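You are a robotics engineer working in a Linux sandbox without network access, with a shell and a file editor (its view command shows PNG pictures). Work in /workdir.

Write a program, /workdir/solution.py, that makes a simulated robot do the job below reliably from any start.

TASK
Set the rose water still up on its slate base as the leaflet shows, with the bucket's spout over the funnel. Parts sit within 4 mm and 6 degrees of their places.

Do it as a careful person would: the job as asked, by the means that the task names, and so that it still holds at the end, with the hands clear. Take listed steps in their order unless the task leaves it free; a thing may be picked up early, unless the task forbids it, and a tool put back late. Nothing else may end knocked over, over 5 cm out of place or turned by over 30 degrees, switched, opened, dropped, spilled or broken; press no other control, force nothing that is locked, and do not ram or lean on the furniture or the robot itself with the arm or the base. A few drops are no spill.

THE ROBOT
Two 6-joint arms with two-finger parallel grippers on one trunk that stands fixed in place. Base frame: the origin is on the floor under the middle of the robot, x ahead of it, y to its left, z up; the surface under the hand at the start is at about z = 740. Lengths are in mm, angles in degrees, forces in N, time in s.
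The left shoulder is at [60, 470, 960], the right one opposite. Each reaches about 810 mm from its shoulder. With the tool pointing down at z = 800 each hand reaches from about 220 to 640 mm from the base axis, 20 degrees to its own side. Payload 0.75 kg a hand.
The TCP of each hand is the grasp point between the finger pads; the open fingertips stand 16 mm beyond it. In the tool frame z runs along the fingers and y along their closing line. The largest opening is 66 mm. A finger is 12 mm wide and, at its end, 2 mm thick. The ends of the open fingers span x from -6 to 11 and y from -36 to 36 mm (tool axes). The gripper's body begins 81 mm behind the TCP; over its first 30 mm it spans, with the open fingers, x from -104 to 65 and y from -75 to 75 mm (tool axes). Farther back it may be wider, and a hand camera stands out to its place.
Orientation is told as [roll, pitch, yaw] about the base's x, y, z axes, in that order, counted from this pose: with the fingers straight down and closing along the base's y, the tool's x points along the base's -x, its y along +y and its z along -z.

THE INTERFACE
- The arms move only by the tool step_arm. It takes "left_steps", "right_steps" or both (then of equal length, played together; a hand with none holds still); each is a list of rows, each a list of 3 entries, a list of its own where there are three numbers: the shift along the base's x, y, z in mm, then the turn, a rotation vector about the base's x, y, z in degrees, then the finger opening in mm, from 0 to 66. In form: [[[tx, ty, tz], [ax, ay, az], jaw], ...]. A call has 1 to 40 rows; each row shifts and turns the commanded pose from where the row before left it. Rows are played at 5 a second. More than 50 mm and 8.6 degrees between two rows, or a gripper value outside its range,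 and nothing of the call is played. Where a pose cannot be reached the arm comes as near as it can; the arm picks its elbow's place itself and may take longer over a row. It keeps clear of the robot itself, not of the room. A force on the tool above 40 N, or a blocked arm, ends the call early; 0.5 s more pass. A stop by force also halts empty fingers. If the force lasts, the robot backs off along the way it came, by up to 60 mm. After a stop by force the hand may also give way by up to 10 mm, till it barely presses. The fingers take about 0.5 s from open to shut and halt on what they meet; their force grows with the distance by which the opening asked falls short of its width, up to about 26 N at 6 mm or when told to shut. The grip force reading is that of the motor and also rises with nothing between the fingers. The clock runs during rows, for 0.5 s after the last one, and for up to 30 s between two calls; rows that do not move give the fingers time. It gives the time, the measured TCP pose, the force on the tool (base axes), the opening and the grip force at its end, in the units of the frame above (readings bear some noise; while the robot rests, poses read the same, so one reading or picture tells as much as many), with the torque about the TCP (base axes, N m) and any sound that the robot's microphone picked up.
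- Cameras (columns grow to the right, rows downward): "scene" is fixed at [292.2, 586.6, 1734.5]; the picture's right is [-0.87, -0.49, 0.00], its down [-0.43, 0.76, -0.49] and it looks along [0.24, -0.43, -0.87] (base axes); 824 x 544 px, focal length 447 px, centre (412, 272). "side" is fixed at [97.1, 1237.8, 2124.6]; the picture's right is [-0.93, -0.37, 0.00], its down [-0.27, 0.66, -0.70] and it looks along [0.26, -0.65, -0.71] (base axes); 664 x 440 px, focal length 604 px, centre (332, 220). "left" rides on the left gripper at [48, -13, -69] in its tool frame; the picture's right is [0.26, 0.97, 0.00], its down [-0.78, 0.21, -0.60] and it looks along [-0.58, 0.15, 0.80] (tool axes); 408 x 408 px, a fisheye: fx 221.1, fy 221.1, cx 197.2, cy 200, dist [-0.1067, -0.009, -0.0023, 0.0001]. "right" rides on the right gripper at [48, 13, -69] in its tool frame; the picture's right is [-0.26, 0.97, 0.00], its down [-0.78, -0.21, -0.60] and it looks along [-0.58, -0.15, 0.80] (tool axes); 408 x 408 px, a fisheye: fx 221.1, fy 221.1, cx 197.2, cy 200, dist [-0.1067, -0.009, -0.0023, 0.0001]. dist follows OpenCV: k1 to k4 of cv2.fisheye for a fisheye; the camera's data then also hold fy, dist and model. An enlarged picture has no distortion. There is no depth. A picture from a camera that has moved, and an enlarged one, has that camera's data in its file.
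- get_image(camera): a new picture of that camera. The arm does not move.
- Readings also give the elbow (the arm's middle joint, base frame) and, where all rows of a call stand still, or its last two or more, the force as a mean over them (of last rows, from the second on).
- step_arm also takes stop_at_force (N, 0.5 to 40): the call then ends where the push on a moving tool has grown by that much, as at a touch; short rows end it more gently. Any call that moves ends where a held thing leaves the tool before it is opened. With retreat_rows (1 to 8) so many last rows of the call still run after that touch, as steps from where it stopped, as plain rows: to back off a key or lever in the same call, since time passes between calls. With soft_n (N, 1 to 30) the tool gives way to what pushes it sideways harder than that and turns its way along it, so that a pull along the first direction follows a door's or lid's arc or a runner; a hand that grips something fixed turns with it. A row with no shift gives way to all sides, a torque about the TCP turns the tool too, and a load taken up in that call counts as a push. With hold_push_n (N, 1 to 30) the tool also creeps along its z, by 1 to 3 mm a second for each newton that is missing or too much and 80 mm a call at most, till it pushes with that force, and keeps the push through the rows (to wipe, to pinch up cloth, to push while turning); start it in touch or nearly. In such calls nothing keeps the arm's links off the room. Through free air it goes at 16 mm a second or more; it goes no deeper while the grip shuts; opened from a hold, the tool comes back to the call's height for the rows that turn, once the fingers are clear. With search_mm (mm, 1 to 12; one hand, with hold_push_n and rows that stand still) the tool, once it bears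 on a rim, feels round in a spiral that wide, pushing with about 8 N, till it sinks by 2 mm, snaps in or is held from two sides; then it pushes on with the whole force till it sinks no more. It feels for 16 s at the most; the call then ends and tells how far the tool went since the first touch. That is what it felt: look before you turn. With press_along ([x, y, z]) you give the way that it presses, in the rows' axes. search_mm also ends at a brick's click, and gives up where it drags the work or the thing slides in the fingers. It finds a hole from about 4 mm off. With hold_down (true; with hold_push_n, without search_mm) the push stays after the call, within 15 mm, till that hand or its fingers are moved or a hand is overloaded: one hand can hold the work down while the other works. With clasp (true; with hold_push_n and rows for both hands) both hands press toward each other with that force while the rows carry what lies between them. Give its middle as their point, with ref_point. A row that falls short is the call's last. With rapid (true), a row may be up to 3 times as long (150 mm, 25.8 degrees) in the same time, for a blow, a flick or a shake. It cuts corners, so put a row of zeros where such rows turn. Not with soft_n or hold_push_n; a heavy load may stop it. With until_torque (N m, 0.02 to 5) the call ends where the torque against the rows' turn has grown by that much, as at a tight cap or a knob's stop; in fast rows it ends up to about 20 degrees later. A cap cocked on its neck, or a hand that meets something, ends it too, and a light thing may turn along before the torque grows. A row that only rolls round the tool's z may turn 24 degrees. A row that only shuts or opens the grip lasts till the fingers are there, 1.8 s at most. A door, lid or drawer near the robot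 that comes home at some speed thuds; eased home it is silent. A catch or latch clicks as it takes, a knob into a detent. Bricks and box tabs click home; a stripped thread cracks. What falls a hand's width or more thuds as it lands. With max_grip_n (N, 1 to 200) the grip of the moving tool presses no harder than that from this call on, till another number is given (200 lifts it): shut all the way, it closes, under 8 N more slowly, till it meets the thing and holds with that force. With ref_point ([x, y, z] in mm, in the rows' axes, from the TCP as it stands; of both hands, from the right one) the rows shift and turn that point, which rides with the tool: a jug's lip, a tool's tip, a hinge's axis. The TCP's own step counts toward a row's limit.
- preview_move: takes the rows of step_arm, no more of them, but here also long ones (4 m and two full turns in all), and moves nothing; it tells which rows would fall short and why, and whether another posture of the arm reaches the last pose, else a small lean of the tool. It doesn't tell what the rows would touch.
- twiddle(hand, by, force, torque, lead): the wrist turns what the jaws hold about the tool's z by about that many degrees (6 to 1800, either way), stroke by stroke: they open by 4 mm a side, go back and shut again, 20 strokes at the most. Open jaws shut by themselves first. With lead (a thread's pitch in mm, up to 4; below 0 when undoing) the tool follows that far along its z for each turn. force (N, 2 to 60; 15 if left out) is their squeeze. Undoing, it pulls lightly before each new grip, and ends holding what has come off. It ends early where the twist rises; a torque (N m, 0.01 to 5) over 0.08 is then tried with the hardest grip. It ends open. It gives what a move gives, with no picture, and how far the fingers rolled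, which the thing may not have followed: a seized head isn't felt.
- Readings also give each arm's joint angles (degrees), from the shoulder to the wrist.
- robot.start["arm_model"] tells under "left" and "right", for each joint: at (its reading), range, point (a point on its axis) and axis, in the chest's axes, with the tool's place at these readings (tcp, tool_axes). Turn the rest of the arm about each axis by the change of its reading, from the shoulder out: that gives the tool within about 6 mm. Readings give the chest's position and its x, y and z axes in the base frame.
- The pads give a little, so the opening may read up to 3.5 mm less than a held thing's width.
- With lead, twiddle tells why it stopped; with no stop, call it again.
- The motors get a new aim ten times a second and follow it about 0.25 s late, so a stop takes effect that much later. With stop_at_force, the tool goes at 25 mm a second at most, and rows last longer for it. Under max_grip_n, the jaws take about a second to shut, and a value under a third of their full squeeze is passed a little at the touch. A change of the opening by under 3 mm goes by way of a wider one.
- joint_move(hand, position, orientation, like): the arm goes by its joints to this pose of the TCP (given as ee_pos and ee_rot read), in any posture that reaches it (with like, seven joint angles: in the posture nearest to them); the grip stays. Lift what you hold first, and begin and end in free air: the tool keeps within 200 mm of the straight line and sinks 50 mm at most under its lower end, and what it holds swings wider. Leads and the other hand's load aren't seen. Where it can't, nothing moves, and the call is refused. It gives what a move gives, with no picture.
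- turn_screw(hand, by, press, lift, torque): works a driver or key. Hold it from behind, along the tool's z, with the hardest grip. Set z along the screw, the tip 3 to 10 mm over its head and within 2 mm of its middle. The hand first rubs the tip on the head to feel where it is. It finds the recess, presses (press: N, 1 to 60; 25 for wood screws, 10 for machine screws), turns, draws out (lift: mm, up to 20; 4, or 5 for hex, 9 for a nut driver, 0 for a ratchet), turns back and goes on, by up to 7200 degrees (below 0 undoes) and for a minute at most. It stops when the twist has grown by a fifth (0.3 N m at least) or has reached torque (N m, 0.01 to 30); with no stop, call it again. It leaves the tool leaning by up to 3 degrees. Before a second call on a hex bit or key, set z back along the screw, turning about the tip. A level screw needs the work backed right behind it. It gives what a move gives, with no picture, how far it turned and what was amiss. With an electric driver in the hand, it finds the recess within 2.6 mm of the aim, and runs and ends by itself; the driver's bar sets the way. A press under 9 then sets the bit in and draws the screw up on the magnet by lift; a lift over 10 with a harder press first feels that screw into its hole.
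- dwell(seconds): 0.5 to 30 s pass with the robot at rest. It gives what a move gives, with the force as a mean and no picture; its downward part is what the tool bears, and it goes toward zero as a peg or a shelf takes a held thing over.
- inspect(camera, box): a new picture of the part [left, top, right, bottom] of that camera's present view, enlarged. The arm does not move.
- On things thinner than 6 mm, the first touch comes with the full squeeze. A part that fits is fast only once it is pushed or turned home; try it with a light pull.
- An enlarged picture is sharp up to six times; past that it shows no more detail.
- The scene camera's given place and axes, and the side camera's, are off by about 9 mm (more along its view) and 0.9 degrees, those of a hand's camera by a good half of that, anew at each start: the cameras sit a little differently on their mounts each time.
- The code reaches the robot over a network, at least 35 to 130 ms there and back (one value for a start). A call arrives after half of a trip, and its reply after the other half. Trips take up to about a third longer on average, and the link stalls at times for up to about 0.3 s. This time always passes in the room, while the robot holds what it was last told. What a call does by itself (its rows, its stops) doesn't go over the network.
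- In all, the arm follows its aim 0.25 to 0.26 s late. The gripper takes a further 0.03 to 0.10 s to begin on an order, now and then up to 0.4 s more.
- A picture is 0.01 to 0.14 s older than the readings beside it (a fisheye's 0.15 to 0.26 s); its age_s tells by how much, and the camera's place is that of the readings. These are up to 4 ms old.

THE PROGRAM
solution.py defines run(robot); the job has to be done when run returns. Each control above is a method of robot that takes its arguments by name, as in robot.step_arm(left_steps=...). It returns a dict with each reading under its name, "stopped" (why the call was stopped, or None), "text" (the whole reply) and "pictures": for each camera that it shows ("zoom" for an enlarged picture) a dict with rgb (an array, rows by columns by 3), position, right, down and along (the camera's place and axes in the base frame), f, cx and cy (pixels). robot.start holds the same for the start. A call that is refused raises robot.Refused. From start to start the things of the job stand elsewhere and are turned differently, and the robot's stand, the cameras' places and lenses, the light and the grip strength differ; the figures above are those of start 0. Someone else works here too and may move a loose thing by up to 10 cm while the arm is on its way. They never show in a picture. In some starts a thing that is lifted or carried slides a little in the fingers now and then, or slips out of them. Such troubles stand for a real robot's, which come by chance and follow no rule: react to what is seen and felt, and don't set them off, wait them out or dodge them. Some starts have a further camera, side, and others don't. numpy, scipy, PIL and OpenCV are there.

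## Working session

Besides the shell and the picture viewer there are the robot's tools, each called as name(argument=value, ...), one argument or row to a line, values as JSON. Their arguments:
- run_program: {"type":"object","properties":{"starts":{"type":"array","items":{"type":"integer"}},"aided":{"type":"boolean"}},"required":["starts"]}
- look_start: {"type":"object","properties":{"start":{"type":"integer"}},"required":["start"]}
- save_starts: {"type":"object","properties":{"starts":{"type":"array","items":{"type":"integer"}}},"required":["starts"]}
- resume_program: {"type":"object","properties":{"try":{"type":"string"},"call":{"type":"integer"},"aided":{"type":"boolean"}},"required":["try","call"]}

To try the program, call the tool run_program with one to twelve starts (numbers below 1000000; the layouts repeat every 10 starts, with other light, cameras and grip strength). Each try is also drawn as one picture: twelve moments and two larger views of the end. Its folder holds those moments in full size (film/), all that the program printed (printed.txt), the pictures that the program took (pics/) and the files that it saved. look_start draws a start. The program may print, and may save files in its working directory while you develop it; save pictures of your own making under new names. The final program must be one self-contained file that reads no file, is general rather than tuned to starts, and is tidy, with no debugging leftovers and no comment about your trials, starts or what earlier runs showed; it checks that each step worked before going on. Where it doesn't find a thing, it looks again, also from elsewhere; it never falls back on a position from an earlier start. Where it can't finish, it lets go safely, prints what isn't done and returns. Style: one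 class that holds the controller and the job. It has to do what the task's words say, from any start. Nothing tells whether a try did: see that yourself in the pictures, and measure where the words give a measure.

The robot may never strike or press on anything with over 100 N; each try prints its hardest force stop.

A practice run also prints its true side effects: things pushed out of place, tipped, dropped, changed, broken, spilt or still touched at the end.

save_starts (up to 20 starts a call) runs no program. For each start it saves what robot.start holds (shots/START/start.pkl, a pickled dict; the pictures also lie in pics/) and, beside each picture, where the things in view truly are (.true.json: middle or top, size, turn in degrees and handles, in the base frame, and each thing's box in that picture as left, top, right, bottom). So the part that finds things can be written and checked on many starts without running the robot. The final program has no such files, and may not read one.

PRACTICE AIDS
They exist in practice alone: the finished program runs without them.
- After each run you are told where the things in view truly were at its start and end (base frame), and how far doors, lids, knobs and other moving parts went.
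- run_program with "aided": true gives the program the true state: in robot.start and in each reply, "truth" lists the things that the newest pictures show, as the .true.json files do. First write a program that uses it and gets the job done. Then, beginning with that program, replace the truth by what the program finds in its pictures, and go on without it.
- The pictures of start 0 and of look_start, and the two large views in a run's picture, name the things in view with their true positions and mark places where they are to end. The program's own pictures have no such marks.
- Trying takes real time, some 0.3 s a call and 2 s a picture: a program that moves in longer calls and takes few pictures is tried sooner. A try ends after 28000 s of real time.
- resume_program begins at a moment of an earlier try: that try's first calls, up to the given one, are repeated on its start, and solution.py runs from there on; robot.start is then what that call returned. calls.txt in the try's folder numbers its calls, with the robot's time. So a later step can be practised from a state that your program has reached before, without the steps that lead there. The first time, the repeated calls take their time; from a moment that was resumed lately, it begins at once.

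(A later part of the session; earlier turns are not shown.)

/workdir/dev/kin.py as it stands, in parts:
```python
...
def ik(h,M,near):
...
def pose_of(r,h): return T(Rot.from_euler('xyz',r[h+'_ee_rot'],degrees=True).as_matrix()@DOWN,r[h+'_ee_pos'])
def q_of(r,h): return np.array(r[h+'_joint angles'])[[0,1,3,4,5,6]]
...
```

run_program(
  starts=[20,10,0,1,2,7],
)

```text
start 20: the program ran to its end; ended at 112 s after 143 calls; force stops 0; side effects: none; picture: runs/005_start20/film.png
truly, at the start (base frame, mm): slate still base middle [510.0, -20.0, 757.0], turned -90.0 degrees; spirit burner middle [366.0, 314.0, 761.0], turned 114.0 degrees; brass wick holder middle [391.0, 89.0, 753.0], turned 150.0 degrees; black pot stand middle [506.0, 487.0, 768.0], turned 179.0 degrees; copper pot middle [527.0, 209.0, 788.0], turned -71.0 degrees; sieve plate middle [625.0, 261.0, 760.0], turned -4.0 degrees; copper column middle [446.0, 367.0, 785.0], turned -76.0 degrees; rose petal basket middle [604.0, 353.0, 778.0], turned 134.0 degrees; onion dome middle [635.0, 63.0, 771.0], turned -4.0 degrees; rose water bottle middle [579.0, -359.0, 795.0], turned 155.0 degrees; drip funnel middle [618.0, -244.0, 770.0], turned -120.0 degrees; wooden pillar middle [616.0, -510.0, 808.0], turned -138.0 degrees; cooling bucket middle [498.0, -234.0, 790.0], turned 25.0 degrees; cooling coil middle [678.0, -70.0, 786.0], turned 141.0 degrees; arched steam pipe middle [472.0, -403.0, 773.0], turned 102.0 degrees; boiler parts board middle [471.0, 294.0, 748.0], turned -90.0 degrees
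truly, at the end (base frame, mm): slate still base middle [510.0, -20.0, 757.0], turned -90.0 degrees; spirit burner middle [366.0, 314.0, 761.0], turned 114.0 degrees; brass wick holder middle [391.0, 89.0, 753.0], turned 150.0 degrees; black pot stand middle [506.0, 487.0, 768.0], turned 179.0 degrees; copper pot middle [527.0, 209.0, 788.0], turned -71.0 degrees; sieve plate middle [625.0, 261.0, 760.0], turned -4.0 degrees; copper column middle [446.0, 367.0, 785.0], turned -76.0 degrees; rose petal basket middle [604.0, 353.0, 778.0], turned 134.0 degrees; onion dome middle [635.0, 63.0, 771.0], turned -4.0 degrees; rose water bottle middle [579.0, -359.0, 795.0], turned 155.0 degrees; drip funnel middle [618.0, -244.0, 770.0], turned -120.0 degrees; wooden pillar middle [616.0, -510.0, 808.0], turned -138.0 degrees; cooling bucket middle [498.0, -234.0, 790.0], turned 25.0 degrees; cooling coil middle [678.0, -70.0, 786.0], turned 141.0 degrees; arched steam pipe middle [472.0, -403.0, 773.0], turned 102.0 degrees; boiler parts board middle [471.0, 294.0, 748.0], turned -90.0 degrees
wall 124.48326706886292 pic 1.2504628265605253 move 0.6429864944667991

start 10: the program ran to its end; ended at 19 s after 51 calls; force stops 0; side effects: none; picture: runs/005_start10/film.png
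truly, at the start (base frame, mm): slate still base middle [510.0, -20.0, 757.0], turned -90.0 degrees; spirit burner middle [366.0, 314.0, 761.0], turned 114.0 degrees; brass wick holder middle [391.0, 88.0, 753.0], turned 150.0 degrees; black pot stand middle [506.0, 487.0, 768.0], turned 179.0 degrees; copper pot middle [527.0, 209.0, 788.0], turned -71.0 degrees; sieve plate middle [625.0, 261.0, 760.0], turned -4.0 degrees; copper column middle [446.0, 367.0, 785.0], turned -76.0 degrees; rose petal basket middle [604.0, 353.0, 778.0], turned 134.0 degrees; onion dome middle [635.0, 62.0, 771.0], turned -4.0 degrees; rose water bottle middle [579.0, -359.0, 795.0], turned 155.0 degrees; drip funnel middle [618.0, -244.0, 770.0], turned -120.0 degrees; wooden pillar middle [616.0, -510.0, 808.0], turned -138.0 degrees; cooling bucket middle [498.0, -234.0, 790.0], turned 25.0 degrees; cooling coil middle [678.0, -70.0, 786.0], turned 141.0 degrees; arched steam pipe middle [472.0, -403.0, 773.0], turned 102.0 degrees; boiler parts board middle [471.0, 294.0, 748.0], turned -90.0 degrees
truly, at the end (base frame, mm): slate still base middle [510.0, -20.0, 757.0], turned -90.0 degrees; spirit burner middle [366.0, 314.0, 761.0], turned 114.0 degrees; brass wick holder middle [391.0, 88.0, 753.0], turned 150.0 degrees; black pot stand middle [506.0, 487.0, 768.0], turned 179.0 degrees; copper pot middle [527.0, 209.0, 788.0], turned -71.0 degrees; sieve plate middle [625.0, 261.0, 760.0], turned -4.0 degrees; copper column middle [446.0, 367.0, 785.0], turned -76.0 degrees; rose petal basket middle [604.0, 353.0, 778.0], turned 134.0 degrees; onion dome middle [635.0, 62.0, 771.0], turned -4.0 degrees; rose water bottle middle [579.0, -359.0, 795.0], turned 155.0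 degrees; drip funnel middle [618.0, -244.0, 770.0], turned -120.0 degrees; wooden pillar middle [616.0, -510.0, 808.0], turned -138.0 degrees; cooling bucket middle [498.0, -234.0, 790.0], turned 25.0 degrees; cooling coil middle [678.0, -70.0, 786.0], turned 141.0 degrees; arched steam pipe middle [472.0, -403.0, 773.0], turned 102.0 degrees; boiler parts board middle [471.0, 294.0, 748.0], turned -90.0 degrees
unreachable [520. 100. 980.]
unreachable [520. 100. 980.]
unreachable [520. 100. 980.]
unreachable [520. 100. 980.]
unreachable [520. 100. 980.]
unreachable [520. 100. 980.]
unreachable [520. 100. 980.]
unreachable [520. 100. 980.]
wall 54.327205419540405 pic 1.0487705360759387 move 1.134690182549613

start 0: the program ran to its end; ended at 201 s after 135 calls; force stops 0; side effects: none; picture: runs/005_start0/film.png
truly, at the start (base frame, mm): slate still base middle [510.0, -20.0, 757.0], turned -90.0 degrees; spirit burner middle [366.0, 314.0, 761.0], turned 114.0 degrees; brass wick holder middle [391.0, 88.0, 753.0], turned 150.0 degrees; black pot stand middle [506.0, 487.0, 768.0], turned 179.0 degrees; copper pot middle [527.0, 209.0, 788.0], turned -71.0 degrees; sieve plate middle [625.0, 261.0, 760.0], turned -4.0 degrees; copper column middle [446.0, 367.0, 785.0], turned -76.0 degrees; rose petal basket middle [604.0, 353.0, 778.0], turned 134.0 degrees; onion dome middle [635.0, 62.0, 771.0], turned -4.0 degrees; rose water bottle middle [579.0, -359.0, 795.0], turned 155.0 degrees; drip funnel middle [618.0, -244.0, 770.0], turned -120.0 degrees; wooden pillar middle [616.0, -510.0, 808.0], turned -138.0 degrees; cooling bucket middle [498.0, -234.0, 790.0], turned 25.0 degrees; cooling coil middle [678.0, -70.0, 786.0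], turned 141.0 degrees; arched steam pipe middle [472.0, -403.0, 773.0], turned 102.0 degrees; boiler parts board middle [471.0, 294.0, 748.0], turned -90.0 degrees
truly, at the end (base frame, mm): slate still base middle [510.0, -20.0, 757.0], turned -90.0 degrees; spirit burner middle [366.0, 314.0, 761.0], turned 114.0 degrees; brass wick holder middle [391.0, 88.0, 753.0], turned 150.0 degrees; black pot stand middle [506.0, 487.0, 768.0], turned 179.0 degrees; copper pot middle [527.0, 209.0, 788.0], turned -71.0 degrees; sieve plate middle [625.0, 261.0, 760.0], turned -4.0 degrees; copper column middle [446.0, 367.0, 785.0], turned -76.0 degrees; rose petal basket middle [604.0, 353.0, 778.0], turned 134.0 degrees; onion dome middle [635.0, 62.0, 771.0], turned -4.0 degrees; rose water bottle middle [579.0, -359.0, 795.0], turned 155.0 degrees; drip funnel middle [618.0, -244.0, 770.0], turned -120.0 degrees; wooden pillar middle [616.0, -510.0, 808.0], turned -138.0 degrees; cooling bucket middle [498.0, -234.0, 790.0], turned 25.0 degrees; cooling coil middle [678.0, -70.0, 786.0], turned 141.0 degrees; arched steam pipe middle [472.0, -403.0, 773.0], turned 102.0 degrees; cooler parts board middle [490.0, -335.0, 752.0], turned -90.0 degrees
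wall 220.40068864822388 pic 1.2541298216039485 move 1.5816527329958403

start 1: the program crashed; ended at 105 s after 57 calls; force stops 0; side effects: none; picture: runs/005_start1/film.png
truly, at the start (base frame, mm): slate still base middle [653.0, -107.0, 757.0], turned -6.0 degrees; spirit burner middle [505.0, 17.0, 752.0], turned 65.0 degrees; brass wick holder middle [355.0, 283.0, 762.0], turned 48.0 degrees; black pot stand middle [362.0, 435.0, 768.0], turned 126.0 degrees; copper pot middle [388.0, 2.0, 779.0], turned -19.0 degrees; sieve plate middle [453.0, 230.0, 762.0], turned -90.0 degrees; copper column middle [498.0, 460.0, 766.0], turned -1.0 degrees; rose petal basket middle [622.0, 62.0, 769.0], turned -111.0 degrees; onion dome middle [690.0, 349.0, 764.0], turned 112.0 degrees; rose water bottle middle [410.0, -359.0, 795.0], turned 128.0 degrees; drip funnel middle [703.0, -313.0, 761.0], turned 69.0 degrees; wooden pillar middle [772.0, -396.0, 808.0], turned -139.0 degrees; cooling bucket middle [522.0, -327.0, 790.0], turned -21.0 degrees; cooling coil middle [317.0, -374.0, 786.0], turned 104.0 degrees; arched steam pipe middle [417.0, -492.0, 768.0], turned 129.0 degrees; cooler parts board middle [490.0, -385.0, 752.0], turned -90.0 degrees
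truly, at the end (base frame, mm): slate still base middle [653.0, -107.0, 757.0], turned -6.0 degrees; spirit burner middle [505.0, 17.0, 752.0], turned 65.0 degrees; brass wick holder middle [355.0, 283.0, 762.0], turned 48.0 degrees; black pot stand middle [362.0, 435.0, 768.0], turned 126.0 degrees; copper pot middle [388.0, 2.0, 779.0], turned -19.0 degrees; sieve plate middle [453.0, 230.0, 762.0], turned -90.0 degrees; copper column middle [498.0, 460.0, 766.0], turned -1.0 degrees; rose petal basket middle [622.0, 62.0, 769.0], turned -111.0 degrees; onion dome middle [690.0, 349.0, 764.0], turned 112.0 degrees; rose water bottle middle [410.0, -359.0, 795.0], turned 128.0 degrees; drip funnel middle [703.0, -313.0, 761.0], turned 69.0 degrees; wooden pillar middle [772.0, -396.0, 808.0], turned -139.0 degrees; cooling bucket middle [522.0, -327.0, 790.0], turned -21.0 degrees; cooling coil middle [317.0, -374.0, 786.0], turned 104.0 degrees; arched steam pipe middle [417.0, -492.0, 768.0], turned 129.0 degrees; cooler parts board middle [490.0, -385.0, 752.0], turned -90.0 degrees
Traceback (most recent call last):
  File "solution.py", line 148, in run
    d.pic(h,box_of(p0,c,rad+14,C),tag=n);d.log[-1]['thing']=t
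    ~~~~~^^^^^^^^^^^^^^^^^^^^^^^^^^^^^^^
  File "solution.py", line 64, in pic
    r=s.r.get_image(camera=cam) if box is None else s.r.inspect(camera=cam,box=[float(b) for b in box])
                                                    ~~~~~~~~~~~^^^^^^^^^^^^^^^^^^^^^^^^^^^^^^^^^^^^^^^^
Refused: -63.83927226236858 is not a number from 0 to 408

start 2: the program crashed; ended at 73 s after 41 calls; force stops 0; side effects: none; picture: runs/005_start2/film.png
truly, at the start (base frame, mm): slate still base middle [537.0, -17.0, 757.0], turned 85.0 degrees; spirit burner middle [355.0, -149.0, 752.0], turned 59.0 degrees; brass wick holder middle [607.0, 277.0, 753.0], turned -34.0 degrees; black pot stand middle [284.0, 412.0, 773.0], turned 30.0 degrees; copper pot middle [425.0, 230.0, 788.0], turned -90.0 degrees; sieve plate middle [306.0, 120.0, 753.0], turned -49.0 degrees; copper column middle [581.0, 459.0, 776.0], turned 148.0 degrees; rose petal basket middle [379.0, 436.0, 774.0], turned -164.0 degrees; onion dome middle [639.0, 208.0, 769.0], turned -76.0 degrees; rose water bottle middle [433.0, -340.0, 795.0], turned 12.0 degrees; drip funnel middle [304.0, -291.0, 770.0], turned -115.0 degrees; wooden pillar middle [579.0, -393.0, 817.0], turned 150.0 degrees; cooling bucket middle [313.0, -529.0, 764.0], turned -172.0 degrees; cooling coil middle [567.0, -511.0, 786.0], turned 112.0 degrees; arched steam pipe middle [367.0, -2.0, 764.0], turned -144.0 degrees; boiler parts board middle [440.0, 295.0, 748.0], turned -90.0 degrees
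truly, at the end (base frame, mm): slate still base middle [537.0, -17.0, 757.0], turned 85.0 degrees; spirit burner middle [355.0, -149.0, 752.0], turned 59.0 degrees; brass wick holder middle [607.0, 277.0, 753.0], turned -34.0 degrees; black pot stand middle [284.0, 412.0, 773.0], turned 30.0 degrees; copper pot middle [425.0, 230.0, 788.0], turned -90.0 degrees; sieve plate middle [306.0, 120.0, 753.0], turned -49.0 degrees; copper column middle [581.0, 459.0, 776.0], turned 148.0 degrees; rose petal basket middle [379.0, 436.0, 774.0], turned -164.0 degrees; onion dome middle [639.0, 208.0, 769.0], turned -76.0 degrees; rose water bottle middle [433.0, -340.0, 795.0], turned 12.0 degrees; drip funnel middle [304.0, -291.0, 770.0], turned -115.0 degrees; wooden pillar middle [579.0, -393.0, 817.0], turned 150.0 degrees; cooling bucket middle [313.0, -529.0, 764.0], turned -172.0 degrees; cooling coil middle [567.0, -511.0, 786.0], turned 112.0 degrees; arched steam pipe middle [367.0, -2.0, 764.0], turned -144.0 degrees; still leaflet middle [760.0, 274.0, 873.0], turned -92.0 degrees
Traceback (most recent call last):
  File "solution.py", line 148, in run
    d.pic(h,box_of(p0,c,rad+14,C),tag=n);d.log[-1]['thing']=t
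    ~~~~~^^^^^^^^^^^^^^^^^^^^^^^^^^^^^^^
  File "solution.py", line 64, in pic
    r=s.r.get_image(camera=cam) if box is None else s.r.inspect(camera=cam,box=[float(b) for b in box])
                                                    ~~~~~~~~~~~^^^^^^^^^^^^^^^^^^^^^^^^^^^^^^^^^^^^^^^^
Refused: 457.7054998825364 is not a number from 0 to 408

start 7: the program crashed; ended at 58 s after 33 calls; force stops 0; side effects: none; picture: runs/005_start7/film.png
truly, at the start (base frame, mm): slate still base middle [488.0, -5.0, 757.0], turned -13.0 degrees; spirit burner middle [467.0, 375.0, 761.0], turned -5.0 degrees; brass wick holder middle [495.0, 448.0, 753.0], turned -69.0 degrees; black pot stand middle [594.0, 282.0, 777.0], turned 71.0 degrees; copper pot middle [443.0, 167.0, 788.0], turned -177.0 degrees; sieve plate middle [536.0, 151.0, 762.0], turned -137.0 degrees; copper column middle [615.0, 170.0, 785.0], turned 100.0 degrees; rose petal basket middle [518.0, 300.0, 778.0], turned -87.0 degrees; onion dome middle [621.0, 479.0, 771.0], turned -113.0 degrees; rose water bottle middle [316.0, -286.0, 786.0], turned -86.0 degrees; drip funnel middle [368.0, -160.0, 761.0], turned -83.0 degrees; wooden pillar middle [692.0, -175.0, 808.0], turned -167.0 degrees; cooling bucket middle [605.0, -435.0, 790.0], turned -169.0 degrees; cooling coil middle [490.0, -165.0, 786.0], turned 118.0 degrees; arched steam pipe middle [420.0, -275.0, 768.0], turned 98.0 degrees; cooler parts board middle [494.0, -352.0, 752.0], turned -91.0 degrees
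truly, at the end (base frame, mm): slate still base middle [488.0, -5.0, 757.0], turned -13.0 degrees; spirit burner middle [467.0, 375.0, 761.0], turned -5.0 degrees; brass wick holder middle [495.0, 448.0, 753.0], turned -69.0 degrees; black pot stand middle [594.0, 282.0, 777.0], turned 71.0 degrees; copper pot middle [443.0, 167.0, 788.0], turned -177.0 degrees; sieve plate middle [536.0, 151.0, 762.0], turned -137.0 degrees; copper column middle [615.0, 170.0, 785.0], turned 100.0 degrees; rose petal basket middle [518.0, 300.0, 778.0], turned -87.0 degrees; onion dome middle [621.0, 479.0, 771.0], turned -113.0 degrees; rose water bottle middle [316.0, -286.0, 786.0], turned -86.0 degrees; drip funnel middle [368.0, -160.0, 761.0], turned -83.0 degrees; wooden pillar middle [692.0, -175.0, 808.0], turned -167.0 degrees; cooling bucket middle [605.0, -435.0, 790.0], turned -169.0 degrees; cooling coil middle [490.0, -165.0, 786.0], turned 118.0 degrees; arched steam pipe middle [420.0, -275.0, 768.0], turned 98.0 degrees; still leaflet middle [783.0, 264.0, 873.0], turned -91.0 degrees
Traceback (most recent call last):
  File "solution.py", line 148, in run
    d.pic(h,box_of(p0,c,rad+14,C),tag=n);d.log[-1]['thing']=t
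    ~~~~~^^^^^^^^^^^^^^^^^^^^^^^^^^^^^^^
  File "solution.py", line 64, in pic
    r=s.r.get_image(camera=cam) if box is None else s.r.inspect(camera=cam,box=[float(b) for b in box])
                                                    ~~~~~~~~~~~^^^^^^^^^^^^^^^^^^^^^^^^^^^^^^^^^^^^^^^^
Refused: 526.0690321986324 is not a number from 0 to 408
```

```bash
cd /workdir; tail -5 runs/005_start7/calls.txt | cut -c1-400; ls runs/005_start7 runs/005_start7/pics | head -30; python3 - <<'E'
import sys;sys.path.insert(0,'dev')
from kin import *
np.set_printoptions(precision=2,suppress=True,linewidth=200)
L=pickle.load(open('runs/005_start0/log.pkl','rb'))
for l in L:
    if l['kind']!='move':continue
    h=l['hand'];r=l['rep'];q=q_of(r,h);qc=ik(h,l['cmd'][h],q)
    e=pose_of(r,h)[:3,3]-l['cmd'][h][:3,3]
    if np.linalg.norm(e)>16: print(h,l['n'],qc,q,e,r['text'].split('\n')[-1][:200] if 'chest axes' not in r['text'].split('\n')[-1] else '', [k for k in r if k not in L[1]['rep']])
L=pickle.load(open('runs/005_start20/log.pkl','rb'))
q0=None
for l in L:
    if l['kind']!='move' or l['hand']!='left':continue
    h=l['hand'];r=l['rep'];q=q_of(r,h);qc=ik(h,l['cmd'][h],q);qr=ik(h,pose_of(r,h),q)
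    if l['tag']=='big':
        if q0 is not None:break
        q0=qc;print(qc)
    sg=np.array([1,1,-1,1,1,1])
    print('%5.2f'%(qc-q0)[0],(qr-q0)*sg,(q-q0).round(1)*sg,r['left_ft_force'])
E
```

```text
28 53.2 s step_arm
29 53.3 s inspect
30 54.7 s step_arm
31 56.8 s step_arm
32 58.4 s step_arm
runs/005_start7:
calls.txt
film
film.png
pics
printed.txt
solution.py

runs/005_start7/pics:
000_left.json
000_left.png
000_right.json
000_right.png
000_scene.json
000_scene.png
000_side.json
000_side.png
006_zoom.json
006_zoom.png
011_zoom.json
011_zoom.png
016_zoom.json
016_zoom.png
021_zoom.json
021_zoom.png
026_zoom.json
026_zoom.png
031_zoom.json
031_zoom.png
036_zoom.json
left 4 [ 58.88  35.32  77.5  -69.65  60.66  78.17] [ 58.6  36.2  79.2 -70.1  59.7  78.4] [ -0.78   4.48 -17.7 ]  []
left 5 [ 70.56  41.4   61.62 -49.32  99.42 120.34] [ 70.7  43.2  62.4 -50.1  99.3 120.2] [ -0.25   1.83 -15.9 ]  []
left 3 [ 23.72  19.67  85.66  18.11  57.74 -31.03] [ 23.5  21.   86.5  19.4  58.1 -32.2] [ -5.11   0.51 -15.4 ]  []
left 4 [  3.32  20.85  93.92  54.49  43.78 -88.57] [  3.2  22.9  93.8  55.   45.2 -88.8] [ -3.21  -1.75 -17.3 ]  []
left 3 [17.57 24.3  80.19  5.21 46.27 15.41] [17.2 25.7 81.3  6.  45.4 14.6] [ -2.11   2.43 -19.5 ]  []
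left 20 [ -20.67   23.8    99.9  -105.94  -67.98   40.07] [ 12.    3.1 115.4 -44.    1.4  45.2] [  9.83 -99.27  55.1 ]  ['left hand out of reach, approached as far as the arm can']
left 6 [ -20.67   35.03  102.07 -100.23  -64.93   25.83] [ 11.8   3.6 115.4 -43.9   0.7  44.9] [ 11.23 -98.77 144.38]  ['left hand out of reach, approached as far as the arm can']
left 4 [ -20.67   23.8    99.9  -105.94  -67.98   40.07] [ 11.5  -0.9 104.3  -1.4  17.2   2.4] [ 15.63 -97.67 129.7 ]  []
left 19 [14.78 24.73 76.66 -6.48 59.95 24.82] [ 20.3  51.   14.8 -55.4  71.8  54.9] [134.04  41.51 193.6 ]  ['left hand out of reach, approached as far as the arm can']
left 6 [14.78 31.32 85.86 -8.04 44.29 27.34] [ 20.4  39.4  55.3 -67.1  58.   82.9] [124.94  43.71 195.57]  ['left_mean force', 'right_mean force']
left 4 [14.78 24.73 76.66 -6.48 59.95 24.82] [ 20.4  49.1  16.8 -55.6  71.8  55.6] [129.24  42.11 202.3 ]  []
left 14 [ 63.84  14.59 117.29 -64.9   84.78 132.98] [  42.4   32.7   77.  -107.7  116.5  122.9] [131.33  38.71 200.8 ]  []
left 7 [ 63.84  33.82 118.32 -67.97  76.61 151.78] [ 42.5  42.4  82.7 -98.9 120.6 141.9] [127.13  42.01 213.22]  ['left_mean force', 'right_mean force']
left 5 [ 63.84  14.59 117.29 -64.9   84.78 132.98] [  42.5   32.6   77.7 -107.6  116.9  123.6] [129.73  39.41 198.1 ]  []
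left 8 [ 30.41   4.58 108.5  -30.47  63.9   81.11] [ 31.4  30.2  59.3 -80.2  99.1  90.3] [129.53  34.31 197.8 ]  []
left 5 [ 30.41  12.18 115.38 -35.46  51.72  90.4 ] [ 31.4  29.9  71.8 -78.2  96.2 104.1] [124.93  37.41 212.72]  ['left_mean force', 'right_mean force']
left 3 [ 30.41   4.58 108.5  -30.47  63.9   81.11] [ 31.4  30.   59.8 -79.6  98.7  90.6] [129.83  34.41 195.4 ]  []
left 26 [ -33.24   36.26   72.28 -132.2  -102.1    48.08] [ 15.2  55.   15.4 -92.   48.7 100.5] [ 262.21 -149.39  273.6 ]  ['left hand out of reach, approached as far as the arm can']
left 8 [ -33.24   51.17   76.04 -133.58  -89.32   34.36] [  15.2   50.6   53.6 -117.5   57.5  141.7] [ 260.81 -149.39  271.14]  ['left_mean force', 'right_mean force']
left 6 [ -33.24   36.26   72.28 -132.2  -102.1    48.08] [ 15.2  55.5  14.7 -92.3  48.6 100.5] [ 262.61 -148.99  273.4 ]  []
left 8 [ -18.33   15.41   94.56 -146.78  -70.28   97.92] [ 15.2  55.7  13.9 -92.1  48.6 100.5] [260.05 -72.02 275.6 ]  ['left hand out of reach, approached as far as the arm can']
left 6 [ -18.33   23.23  101.67 -142.57  -58.07   88.34] [  15.2   48.2   48.6 -111.9   53.7  131.8] [261.35 -72.92 256.46]  ['left_mean force', 'right_mean force']
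left 4 [ -18.33   15.41   94.56 -146.78  -70.28   97.92] [ 15.2  54.1  18.8 -93.3  48.4 102.6] [264.45 -73.72 262.5 ]  []
left 32 [ 14.53 -15.18 108.15  -0.    87.03  14.53] [ 15.2  54.3  17.6 -93.4  48.3 102.7] [432.3  33.6 179.9]  ['left hand out of reach, approached as far as the arm can']
right 4 [ -40.03   35.78   84.42   74.61   83.19 -130.69] [ -39.6   38.6   83.4   74.    84.9 -129.1] [ -1.36   5.66 -17.5 ]  ["right joints allow a turn about the tool's z of", 'the right forearm leant on something, up to 4 N']
right 19 [  10.63   -8.16  123.78  174.87  -36.27 -163.19] [  -5.6    0.   120.6  102.7    2.6 -116.3] [112.02 -98.99  47.5 ]  ['right hand out of reach, approached as far as the arm can', "right joints allow a turn about the tool's z of"]
right 5 [  10.63   -0.72  130.34  172.01  -22.37 -159.93] [  -5.6    0.   120.6  101.5    2.6 -115.3] [111.82 -98.99 113.51]  ['right hand out of reach, approached as far as the arm can', "right joints allow a turn about the tool's z of"]
right 3 [  10.63   -8.16  123.78  174.87  -36.27 -163.19] [  -5.6   -0.3  120.7   97.4    2.6 -111.2] [111.12 -98.89  48.8 ]  ['right hand out of reach, approached as far as the arm can', "right joints allow a turn about the tool's z of"]
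right 14 [ -24.21    4.09  131.62   84.13   61.73 -116.87] [  -5.7   -0.3  120.7   97.2    2.7 -111. ] [102.49 -57.76  48.9 ]  ['right hand out of reach, approached as far as the arm can', "right joints allow a turn about the tool's z of"]
right 6 [ -24.21   22.48  133.82   95.36   61.64 -140.3 ] [  -6.2    5.6  124.6  160.8   11.3 -175.5] [104.39 -58.96 101.87]  ['right hand out of reach, approached as far as the arm can', "right joints allow a turn about the tool's z of"]
right 4 [ -24.21    4.09  131.62   84.13   61.73 -116.87] [ -6.7  -3.4 116.   26.4   9.6 -40. ] [101.79 -60.86  84.3 ]  ["right joints allow a turn about the tool's z of"]
right 15 [ 21.08  17.1   91.09 -20.83  49.57  67.18] [  8.8  53.7  18.4 -50.4  78.9  38.1] [ 158.6  -184.96  114.1 ]  ['right hand out of reach, approached as far as the arm can', "right joints allow a turn about the tool's z of"]
right 4 [ 21.08  21.51  96.54 -24.65  40.47  72.56] [  8.8  48.6  41.4 -54.   68.5  52.3] [ 158.8  -183.96  104.19]  ['left_mean force', 'right_mean force', "right joints allow a turn about the tool's z of"]
right 2 [ 21.08  17.1   91.09 -20.83  49.57  67.18] [  8.8  54.   17.5 -50.1  79.4  37.6] [ 157.9  -184.36  115.5 ]  ["right joints allow a turn about the tool's z of"]
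right 6 [ 42.65  39.22  56.89 -35.18  75.92  49.71] [ 25.1  44.3  48.  -72.2  62.1  36.5] [ 161.84 -180.15  103.4 ]  ["right joints allow a turn about the tool's z of"]
right 5 [ 42.65  43.15  64.73 -37.57  66.43  57.08] [ 25.1  44.7  58.4 -79.4  58.9  50.5] [ 157.94 -181.95  125.43]  ['left_mean force', 'right_mean force', "right joints allow a turn about the tool's z of"]
right 3 [ 42.65  39.22  56.89 -35.18  75.92  49.71] [ 25.1  44.   49.2 -72.7  61.9  36.8] [ 160.74 -181.25  100.6 ]  ["right joints allow a turn about the tool's z of"]
right 3 [ 31.81  50.88  31.62 -20.55  84.34  32.26] [ 21.9  57.7  17.1 -58.8  68.4  16.1] [ 125.18 -159.87  115.3 ]  ['right hand out of reach, approached as far as the arm can', "right joints allow a turn about the tool's z of"]
right 6 [ 31.81  51.69  48.31 -22.13  68.01  38.8 ] [ 22.   53.1  45.4 -69.5  58.1  39.7] [ 122.28 -160.67  109.05]  ['left_mean force', 'right_mean force', "right joints allow a turn about the tool's z of"]
right 4 [ 31.81  50.88  31.62 -20.55  84.34  32.26] [ 21.9  54.1  24.1 -60.2  66.4  19.4] [ 122.58 -160.97  116.6 ]  ["right joints allow a turn about the tool's z of"]
right 10 [ 63.16  41.95  67.64 -60.02  98.99 108.42] [  40.5   49.2   58.8 -100.   112.7   78.8] [ 126.46 -158.81  112.4 ]  ["right joints allow a turn about the tool's z of"]
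right 7 [ 63.16  54.31  69.54 -58.86  91.71 120.75] [ 40.6  59.7  61.3 -94.5 114.5  93.7] [ 121.96 -161.91  123.63]  ['left_mean force', 'right_mean force', "right joints allow a turn about the tool's z of"]
right 5 [ 63.16  41.95  67.64 -60.02  98.99 108.42] [  40.5   49.2   59.9 -100.1  112.9   79.5] [ 125.26 -159.51  108.6 ]  ["right joints allow a turn about the tool's z of"]
right 10 [ 37.51  16.87  89.   -14.92  59.47  58.83] [ 28.4  22.5  74.7 -59.9  71.2  52.5] [ 122.79 -157.72  115.  ]  ["right joints allow a turn about the tool's z of"]
right 5 [ 37.51  22.2   96.1  -17.49  47.53  63.14] [ 28.2  23.9  84.6 -64.   64.7  64. ] [ 119.89 -159.72  127.46]  ['left_mean force', 'right_mean force', "right joints allow a turn about the tool's z of"]
right 3 [ 37.51  16.87  89.   -14.92  59.47  58.83] [ 28.1  22.5  75.8 -59.7  70.5  52.3] [ 122.29 -159.32  107.8 ]  ["right joints allow a turn about the tool's z of"]
right 6 [ 52.11  39.16  66.64 -58.59  54.44  71.57] [  36.3   41.7   65.8 -106.9   63.4   81.9] [ 123.73 -163.13  117.5 ]  ["right joints allow a turn about the tool's z of"]
right 6 [ 52.11  48.46  71.35 -68.71  48.17  87.68] [  36.3   51.4   68.6 -112.9   68.3   95.8] [ 124.03 -162.53  124.83]  ['left_mean force', 'right_mean force', "right joints allow a turn about the tool's z of"]
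right 4 [ 52.11  39.16  66.64 -58.59  54.44  71.57] [  36.3   43.6   65.5 -107.7   63.7   82.5] [ 126.73 -160.43  100.2 ]  ["right joints allow a turn about the tool's z of"]
right 7 [ 35.92  47.12  40.54 -11.24  64.09  63.95] [ 33.7  61.4  17.4 -73.8  73.3  50.3] [  94.09 -146.21  108.4 ]  ['right hand out of reach, approached as far as the arm can', "right joints allow a turn about the tool's z of"]
right 3 [ 35.92  47.19  46.   -11.85  58.66  65.22] [ 33.7  59.9  28.7 -76.1  71.4  59. ] [  95.19 -145.41   91.93]  ['left_mean force', 'right_mean force', "right joints allow a turn about the tool's z of"]
right 1 [ 35.92  47.12  40.54 -11.24  64.09  63.95] [ 33.7  60.1  20.  -74.2  73.3  51.6] [  92.69 -147.61  108.2 ]  ["right joints allow a turn about the tool's z of"]
right 9 [ 70.74  33.34  69.57 -42.34  73.58  77.08] [  60.7   23.8  103.9 -108.1   85.5   83. ] [  94.64 -146.66  106.2 ]  ["right joints allow a turn about the tool's z of"]
right 6 [ 70.74  40.02  76.45 -46.05  63.83  87.21] [  60.8   34.5  105.9 -109.    89.9   96.3] [  92.54 -148.56  116.37]  ['left_mean force', 'right_mean force', "right joints allow a turn about the tool's z of"]
right 4 [ 70.74  33.34  69.57 -42.34  73.58  77.08] [  60.7   23.7  104.9 -108.5   85.9   83.3] [  92.84 -149.46  104.4 ]  ["right joints allow a turn about the tool's z of"]
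right 15 [  33.27   33.     65.16 -158.41  -62.72  116.14] [  30.5    4.8  118.2 -174.6   15.9  122.3] [   9.25 -108.78   72.  ]  ['right hand out of reach, approached as far as the arm can', "right joints allow a turn about the tool's z of"]
right 3 [  33.27   33.76   67.63 -157.75  -59.72  114.76] [  30.5    5.7  118.8 -175.3   19.3  123. ] [  11.25 -107.88   89.32]  ['left_mean force', 'right_mean force', "right joints allow a turn about the tool's z of"]
right 1 [  33.27   33.     65.16 -158.41  -62.72  116.14] [  30.5    5.   118.1 -174.3   16.   122.3] [  10.15 -108.58   70.9 ]  ["right joints allow a turn about the tool's z of"]
right 39 [ 14.53 -15.18 108.15   0.    87.03  14.53] [  30.5    4.9  117.9 -176.2   15.8  123.2] [186.7 194.8 -17.3]  ['right hand out of reach, approached as far as the arm can', "right joints allow a turn about the tool's z of"]
[42.98 37.03 68.91  0.01 49.06 -0.03]
 0.00 [-0.04 -0.1  -1.08  1.5   0.12 -0.83] [ 0.  -0.  -1.   1.4  0.1 -0.8] [-4.3, 4.7, 0.5]
 0.50 [ 0.07  0.16 -0.93  1.39  0.01 -0.58] [ 0.   0.3 -0.8  1.5  0.1 -0.7] [-4.3, 4.4, -0.2]
 1.00 [ 0.37  0.65 -0.32  2.46  0.73 -0.6 ] [ 0.4  0.8 -0.2  2.4  0.8 -0.6] [-4.1, 4.9, -0.3]
 1.50 [ 0.91  0.93 -0.16  2.73  0.97 -0.09] [ 0.9  1.  -0.1  2.7  1.  -0.1] [-3.7, 5.1, -0.3]
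 2.00 [1.38 1.62 0.65 3.54 1.74 0.34] [1.3 1.8 0.8 3.6 1.8 0.2] [-4.8, 4.6, 0.4]
 1.80 [1.38 1.68 0.83 3.53 1.76 0.34] [1.3 1.8 0.9 3.6 1.8 0.2] [-3.5, 4.2, -1.6]
 1.60 [1.37 1.67 0.84 3.09 1.5  0.22] [1.3 1.8 1.  3.1 1.5 0.2] [-0.6, 0.3, 0.8]
 1.40 [1.36 1.63 0.75 3.1  1.45 0.21] [1.3 1.8 1.  3.1 1.6 0.2] [-2.9, 2.8, 0.1]
 1.20 [1.3  1.65 0.87 2.71 1.57 0.22] [1.3 1.8 1.  2.8 1.5 0.1] [-1.2, 0.9, -0.7]
 1.00 [ 0.93  1.65  0.8   2.81  1.41 -0.28] [ 0.9  1.8  1.   2.7  1.5 -0.3] [0.5, -1.4, -0.1]
 0.80 [ 0.8   1.68  0.86  2.46  1.46 -0.36] [ 0.8  1.8  1.   2.5  1.5 -0.4] [0.2, -1.3, 0.1]
 0.60 [ 0.48  1.66  0.82  2.49  1.16 -0.7 ] [ 0.5  1.8  0.9  2.5  1.2 -0.8] [4.1, -4.2, -0.1]
 0.40 [ 0.35  1.69  0.69  2.33  1.01 -0.98] [ 0.3  1.8  0.8  2.3  1.  -1. ] [3.9, -5.1, -0.4]
 0.20 [ 0.17  1.49  0.15  1.67  0.46 -1.02] [ 0.1  1.6  0.2  1.6  0.4 -1.1] [4.7, -5.0, -1.4]
 0.00 [ 0.03  1.4  -0.01  1.61  0.5  -1.11] [ 0.   1.6  0.2  1.6  0.6 -1.1] [1.6, -1.9, -2.0]
-0.20 [-0.09  1.24 -0.    1.39  0.07 -1.27] [-0.1  1.4  0.1  1.5  0.1 -1.5] [4.6, -4.4, -1.2]
-0.40 [-0.47  1.15 -0.09  1.52 -0.02 -1.8 ] [-0.5  1.3  0.1  1.5  0.1 -1.8] [4.9, -4.6, -1.6]
-0.60 [-0.6   0.81 -0.44  1.11 -0.33 -1.92] [-0.6  1.  -0.2  1.1 -0.2 -2. ] [4.6, -5.2, -1.2]
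-0.80 [-0.94  0.77 -0.36  1.08 -0.31 -2.3 ] [-1.   0.9 -0.2  1.1 -0.2 -2.4] [3.3, -3.8, -1.9]
-0.60 [-0.99  0.73 -0.39  1.11 -0.3  -2.36] [-1.   0.9 -0.2  1.1 -0.2 -2.4] [4.3, -3.1, -0.1]
-0.40 [-1.01  0.68 -0.46  1.06 -0.32 -1.8 ] [-1.   0.9 -0.2  1.  -0.2 -1.8] [4.3, -2.7, -0.8]
-0.20 [-0.94  0.69 -0.45  1.41 -0.23 -1.52] [-1.   0.9 -0.2  1.4 -0.1 -1.6] [0.5, -0.9, 0.0]
 0.00 [-0.67  0.74 -0.34  1.37 -0.06 -1.42] [-0.7  0.8 -0.2  1.4 -0.1 -1.5] [1.5, -0.6, -0.6]
 0.20 [-0.5   0.7  -0.37  1.47  0.44 -1.23] [-0.5  0.8 -0.2  1.4  0.5 -1.2] [-3.1, 3.4, -1.3]
 0.40 [-0.19  0.7  -0.34  1.68  0.47 -0.8 ] [-0.2  0.8 -0.2  1.7  0.5 -0.9] [-2.4, 2.3, -0.6]
 0.60 [ 0.07  0.64 -0.39  1.75  0.47 -0.52] [ 0.1  0.8 -0.1  1.7  0.6 -0.6] [-2.9, 3.5, -0.1]
 0.80 [ 0.29  0.73  0.26  1.7   1.12 -0.18] [ 0.3  0.9  0.4  1.7  1.2 -0.3] [-3.7, 5.2, -0.5]
 1.00 [ 0.41  0.88  0.45  2.21  1.54 -0.01] [ 0.4  1.   0.6  2.3  1.6 -0.1] [-5.6, 4.2, 0.1]
 1.20 [0.6  1.02 0.57 2.29 1.52 0.02] [ 0.6  1.1  0.7  2.3  1.5 -0.1] [-3.1, 4.5, 0.0]
 1.40 [0.85 1.09 0.51 2.3  1.28 0.23] [0.8 1.2 0.7 2.3 1.4 0.2] [-1.5, 3.3, 1.0]
 1.60 [0.95 1.44 0.68 2.89 1.48 0.23] [0.9 1.5 0.7 2.8 1.5 0.2] [-3.3, 4.7, -0.2]
 1.80 [1.06 1.49 0.64 3.29 1.66 0.48] [1.  1.6 0.8 3.3 1.8 0.4] [-5.2, 5.6, -0.8]
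 2.00 [1.3  1.72 0.82 3.35 1.7  0.57] [1.3 1.9 1.  3.3 1.8 0.5] [-4.1, 4.6, -0.4]
 1.90 [1.28 1.74 0.94 3.35 1.81 0.55] [1.3 1.9 1.1 3.3 1.8 0.5] [-4.3, 5.8, -0.7]
 1.80 [1.3  1.75 0.97 3.34 1.82 0.58] [1.3 1.9 1.1 3.4 1.8 0.5] [-1.3, 1.6, -0.5]
 1.70 [1.3  1.76 0.98 3.34 1.72 0.57] [1.3 1.9 1.1 3.3 1.8 0.5] [-0.2, -0.2, 1.2]
 1.60 [1.3  1.76 0.98 3.34 1.72 0.57] [1.3 1.9 1.1 3.3 1.8 0.5] [-2.2, 2.8, -0.3]
 1.50 [1.34 1.77 0.97 2.82 1.32 0.63] [1.3 1.9 1.1 2.9 1.4 0.5] [1.0, -1.7, 0.1]
 1.40 [1.32 1.78 0.97 2.83 1.31 0.61] [1.3 1.9 1.1 2.9 1.4 0.5] [0.1, -1.5, -0.3]
 1.30 [1.21 1.75 0.97 2.89 1.35 0.47] [1.2 1.9 1.1 2.9 1.4 0.4] [0.4, -1.2, -0.4]
 1.20 [ 1.08  1.83  1.06  2.9   1.39 -0.02] [ 1.1  1.9  1.1  2.9  1.4 -0.1] [1.0, -2.7, 0.6]
 1.10 [ 0.93  1.72  0.9   2.84  1.35 -0.12] [ 0.9  1.9  1.1  2.9  1.4 -0.3] [2.3, -3.4, 0.3]
 1.00 [ 0.92  1.82  0.77  2.62  1.13 -0.27] [ 0.9  1.9  0.8  2.6  1.1 -0.3] [3.5, -4.6, 0.9]
 0.90 [ 0.93  1.8   0.75  2.48  1.12 -0.17] [ 0.9  1.9  0.8  2.5  1.1 -0.3] [1.0, -1.4, -0.7]
 0.80 [ 0.67  1.79  0.71  2.61  1.1  -0.5 ] [ 0.7  1.9  0.8  2.5  1.2 -0.5] [2.0, -2.0, -1.1]
 0.70 [ 0.69  1.74  0.45  2.53  0.69 -0.54] [ 0.7  1.9  0.6  2.6  0.7 -0.6] [4.2, -5.0, -0.8]
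 0.60 [ 0.44  1.68  0.3   2.54  0.62 -0.78] [ 0.4  1.8  0.5  2.6  0.7 -0.9] [3.1, -3.5, -1.0]
 0.50 [ 0.37  1.64  0.23  2.49  0.59 -0.9 ] [ 0.3  1.8  0.5  2.6  0.7 -1. ] [4.0, -4.8, -0.3]
 0.40 [ 0.29  1.66  0.18  2.59  0.53 -1.14] [ 0.3  1.8  0.4  2.6  0.6 -1.2] [4.7, -5.7, -0.3]
 0.30 [ 0.19  1.56 -0.14  2.06  0.12 -1.26] [ 0.1  1.7  0.   2.1  0.2 -1.4] [4.4, -5.1, -0.5]
 0.20 [ 0.01  1.5  -0.16  2.16  0.16 -1.49] [ 0.   1.6 -0.1  2.1  0.2 -1.5] [4.0, -3.7, -0.8]
 0.20 [-0.02  1.44 -0.18  2.12  0.2  -1.4 ] [ 0.   1.5 -0.1  2.1  0.2 -1.5] [4.1, -3.4, -2.1]
 0.20 [-0.08  1.34 -0.25  2.16  0.14 -1.48] [-0.1  1.5 -0.1  2.1  0.2 -1.5] [3.5, -2.5, -1.3]
 0.20 [-0.04  1.21 -0.37  2.    0.13 -1.35] [-0.1  1.4 -0.2  2.1  0.2 -1.5] [2.9, -3.0, -1.1]
```

```bash
cd /workdir; python3 - <<'E'
import sys;sys.path.insert(0,'dev')
from kin import *
import cv2,glob
ims=[]
for s in (0,1,2,7):
    for f in sorted(glob.glob(f'runs/005_start{s}/pics/*zoom.png')):
        im=cv2.imread(f)
        if im.shape[0]==408: 
            im=cv2.resize(im,(204,204),interpolation=cv2.INTER_AREA);cv2.putText(im,f'{s}:{f[-12:-9]}',(2,12),0,.45,(0,255,0));ims.append(im)
while len(ims)%8:ims.append(ims[0]*0)
cv2.imwrite('view/a.png',np.vstack([np.hstack(ims[i:i+8]) for i in range(0,len(ims),8)]))
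L=pickle.load(open('runs/005_start0/log.pkl','rb'))
ims=[l['pic']['rgb'][:,140:684,::-1] for l in L if l['kind']=='pic' and l['cam']=='scene']
ims=[np.clip(cv2.resize(i,(380,380),interpolation=cv2.INTER_AREA)*1.4,0,255).astype('u1') for i in ims]
while len(ims)%5:ims.append(ims[0]*0)
cv2.imwrite('view/b.png',np.vstack([np.hstack(ims[i:i+5]) for i in range(0,len(ims),5)]))
E
```

```text
(no output)
```

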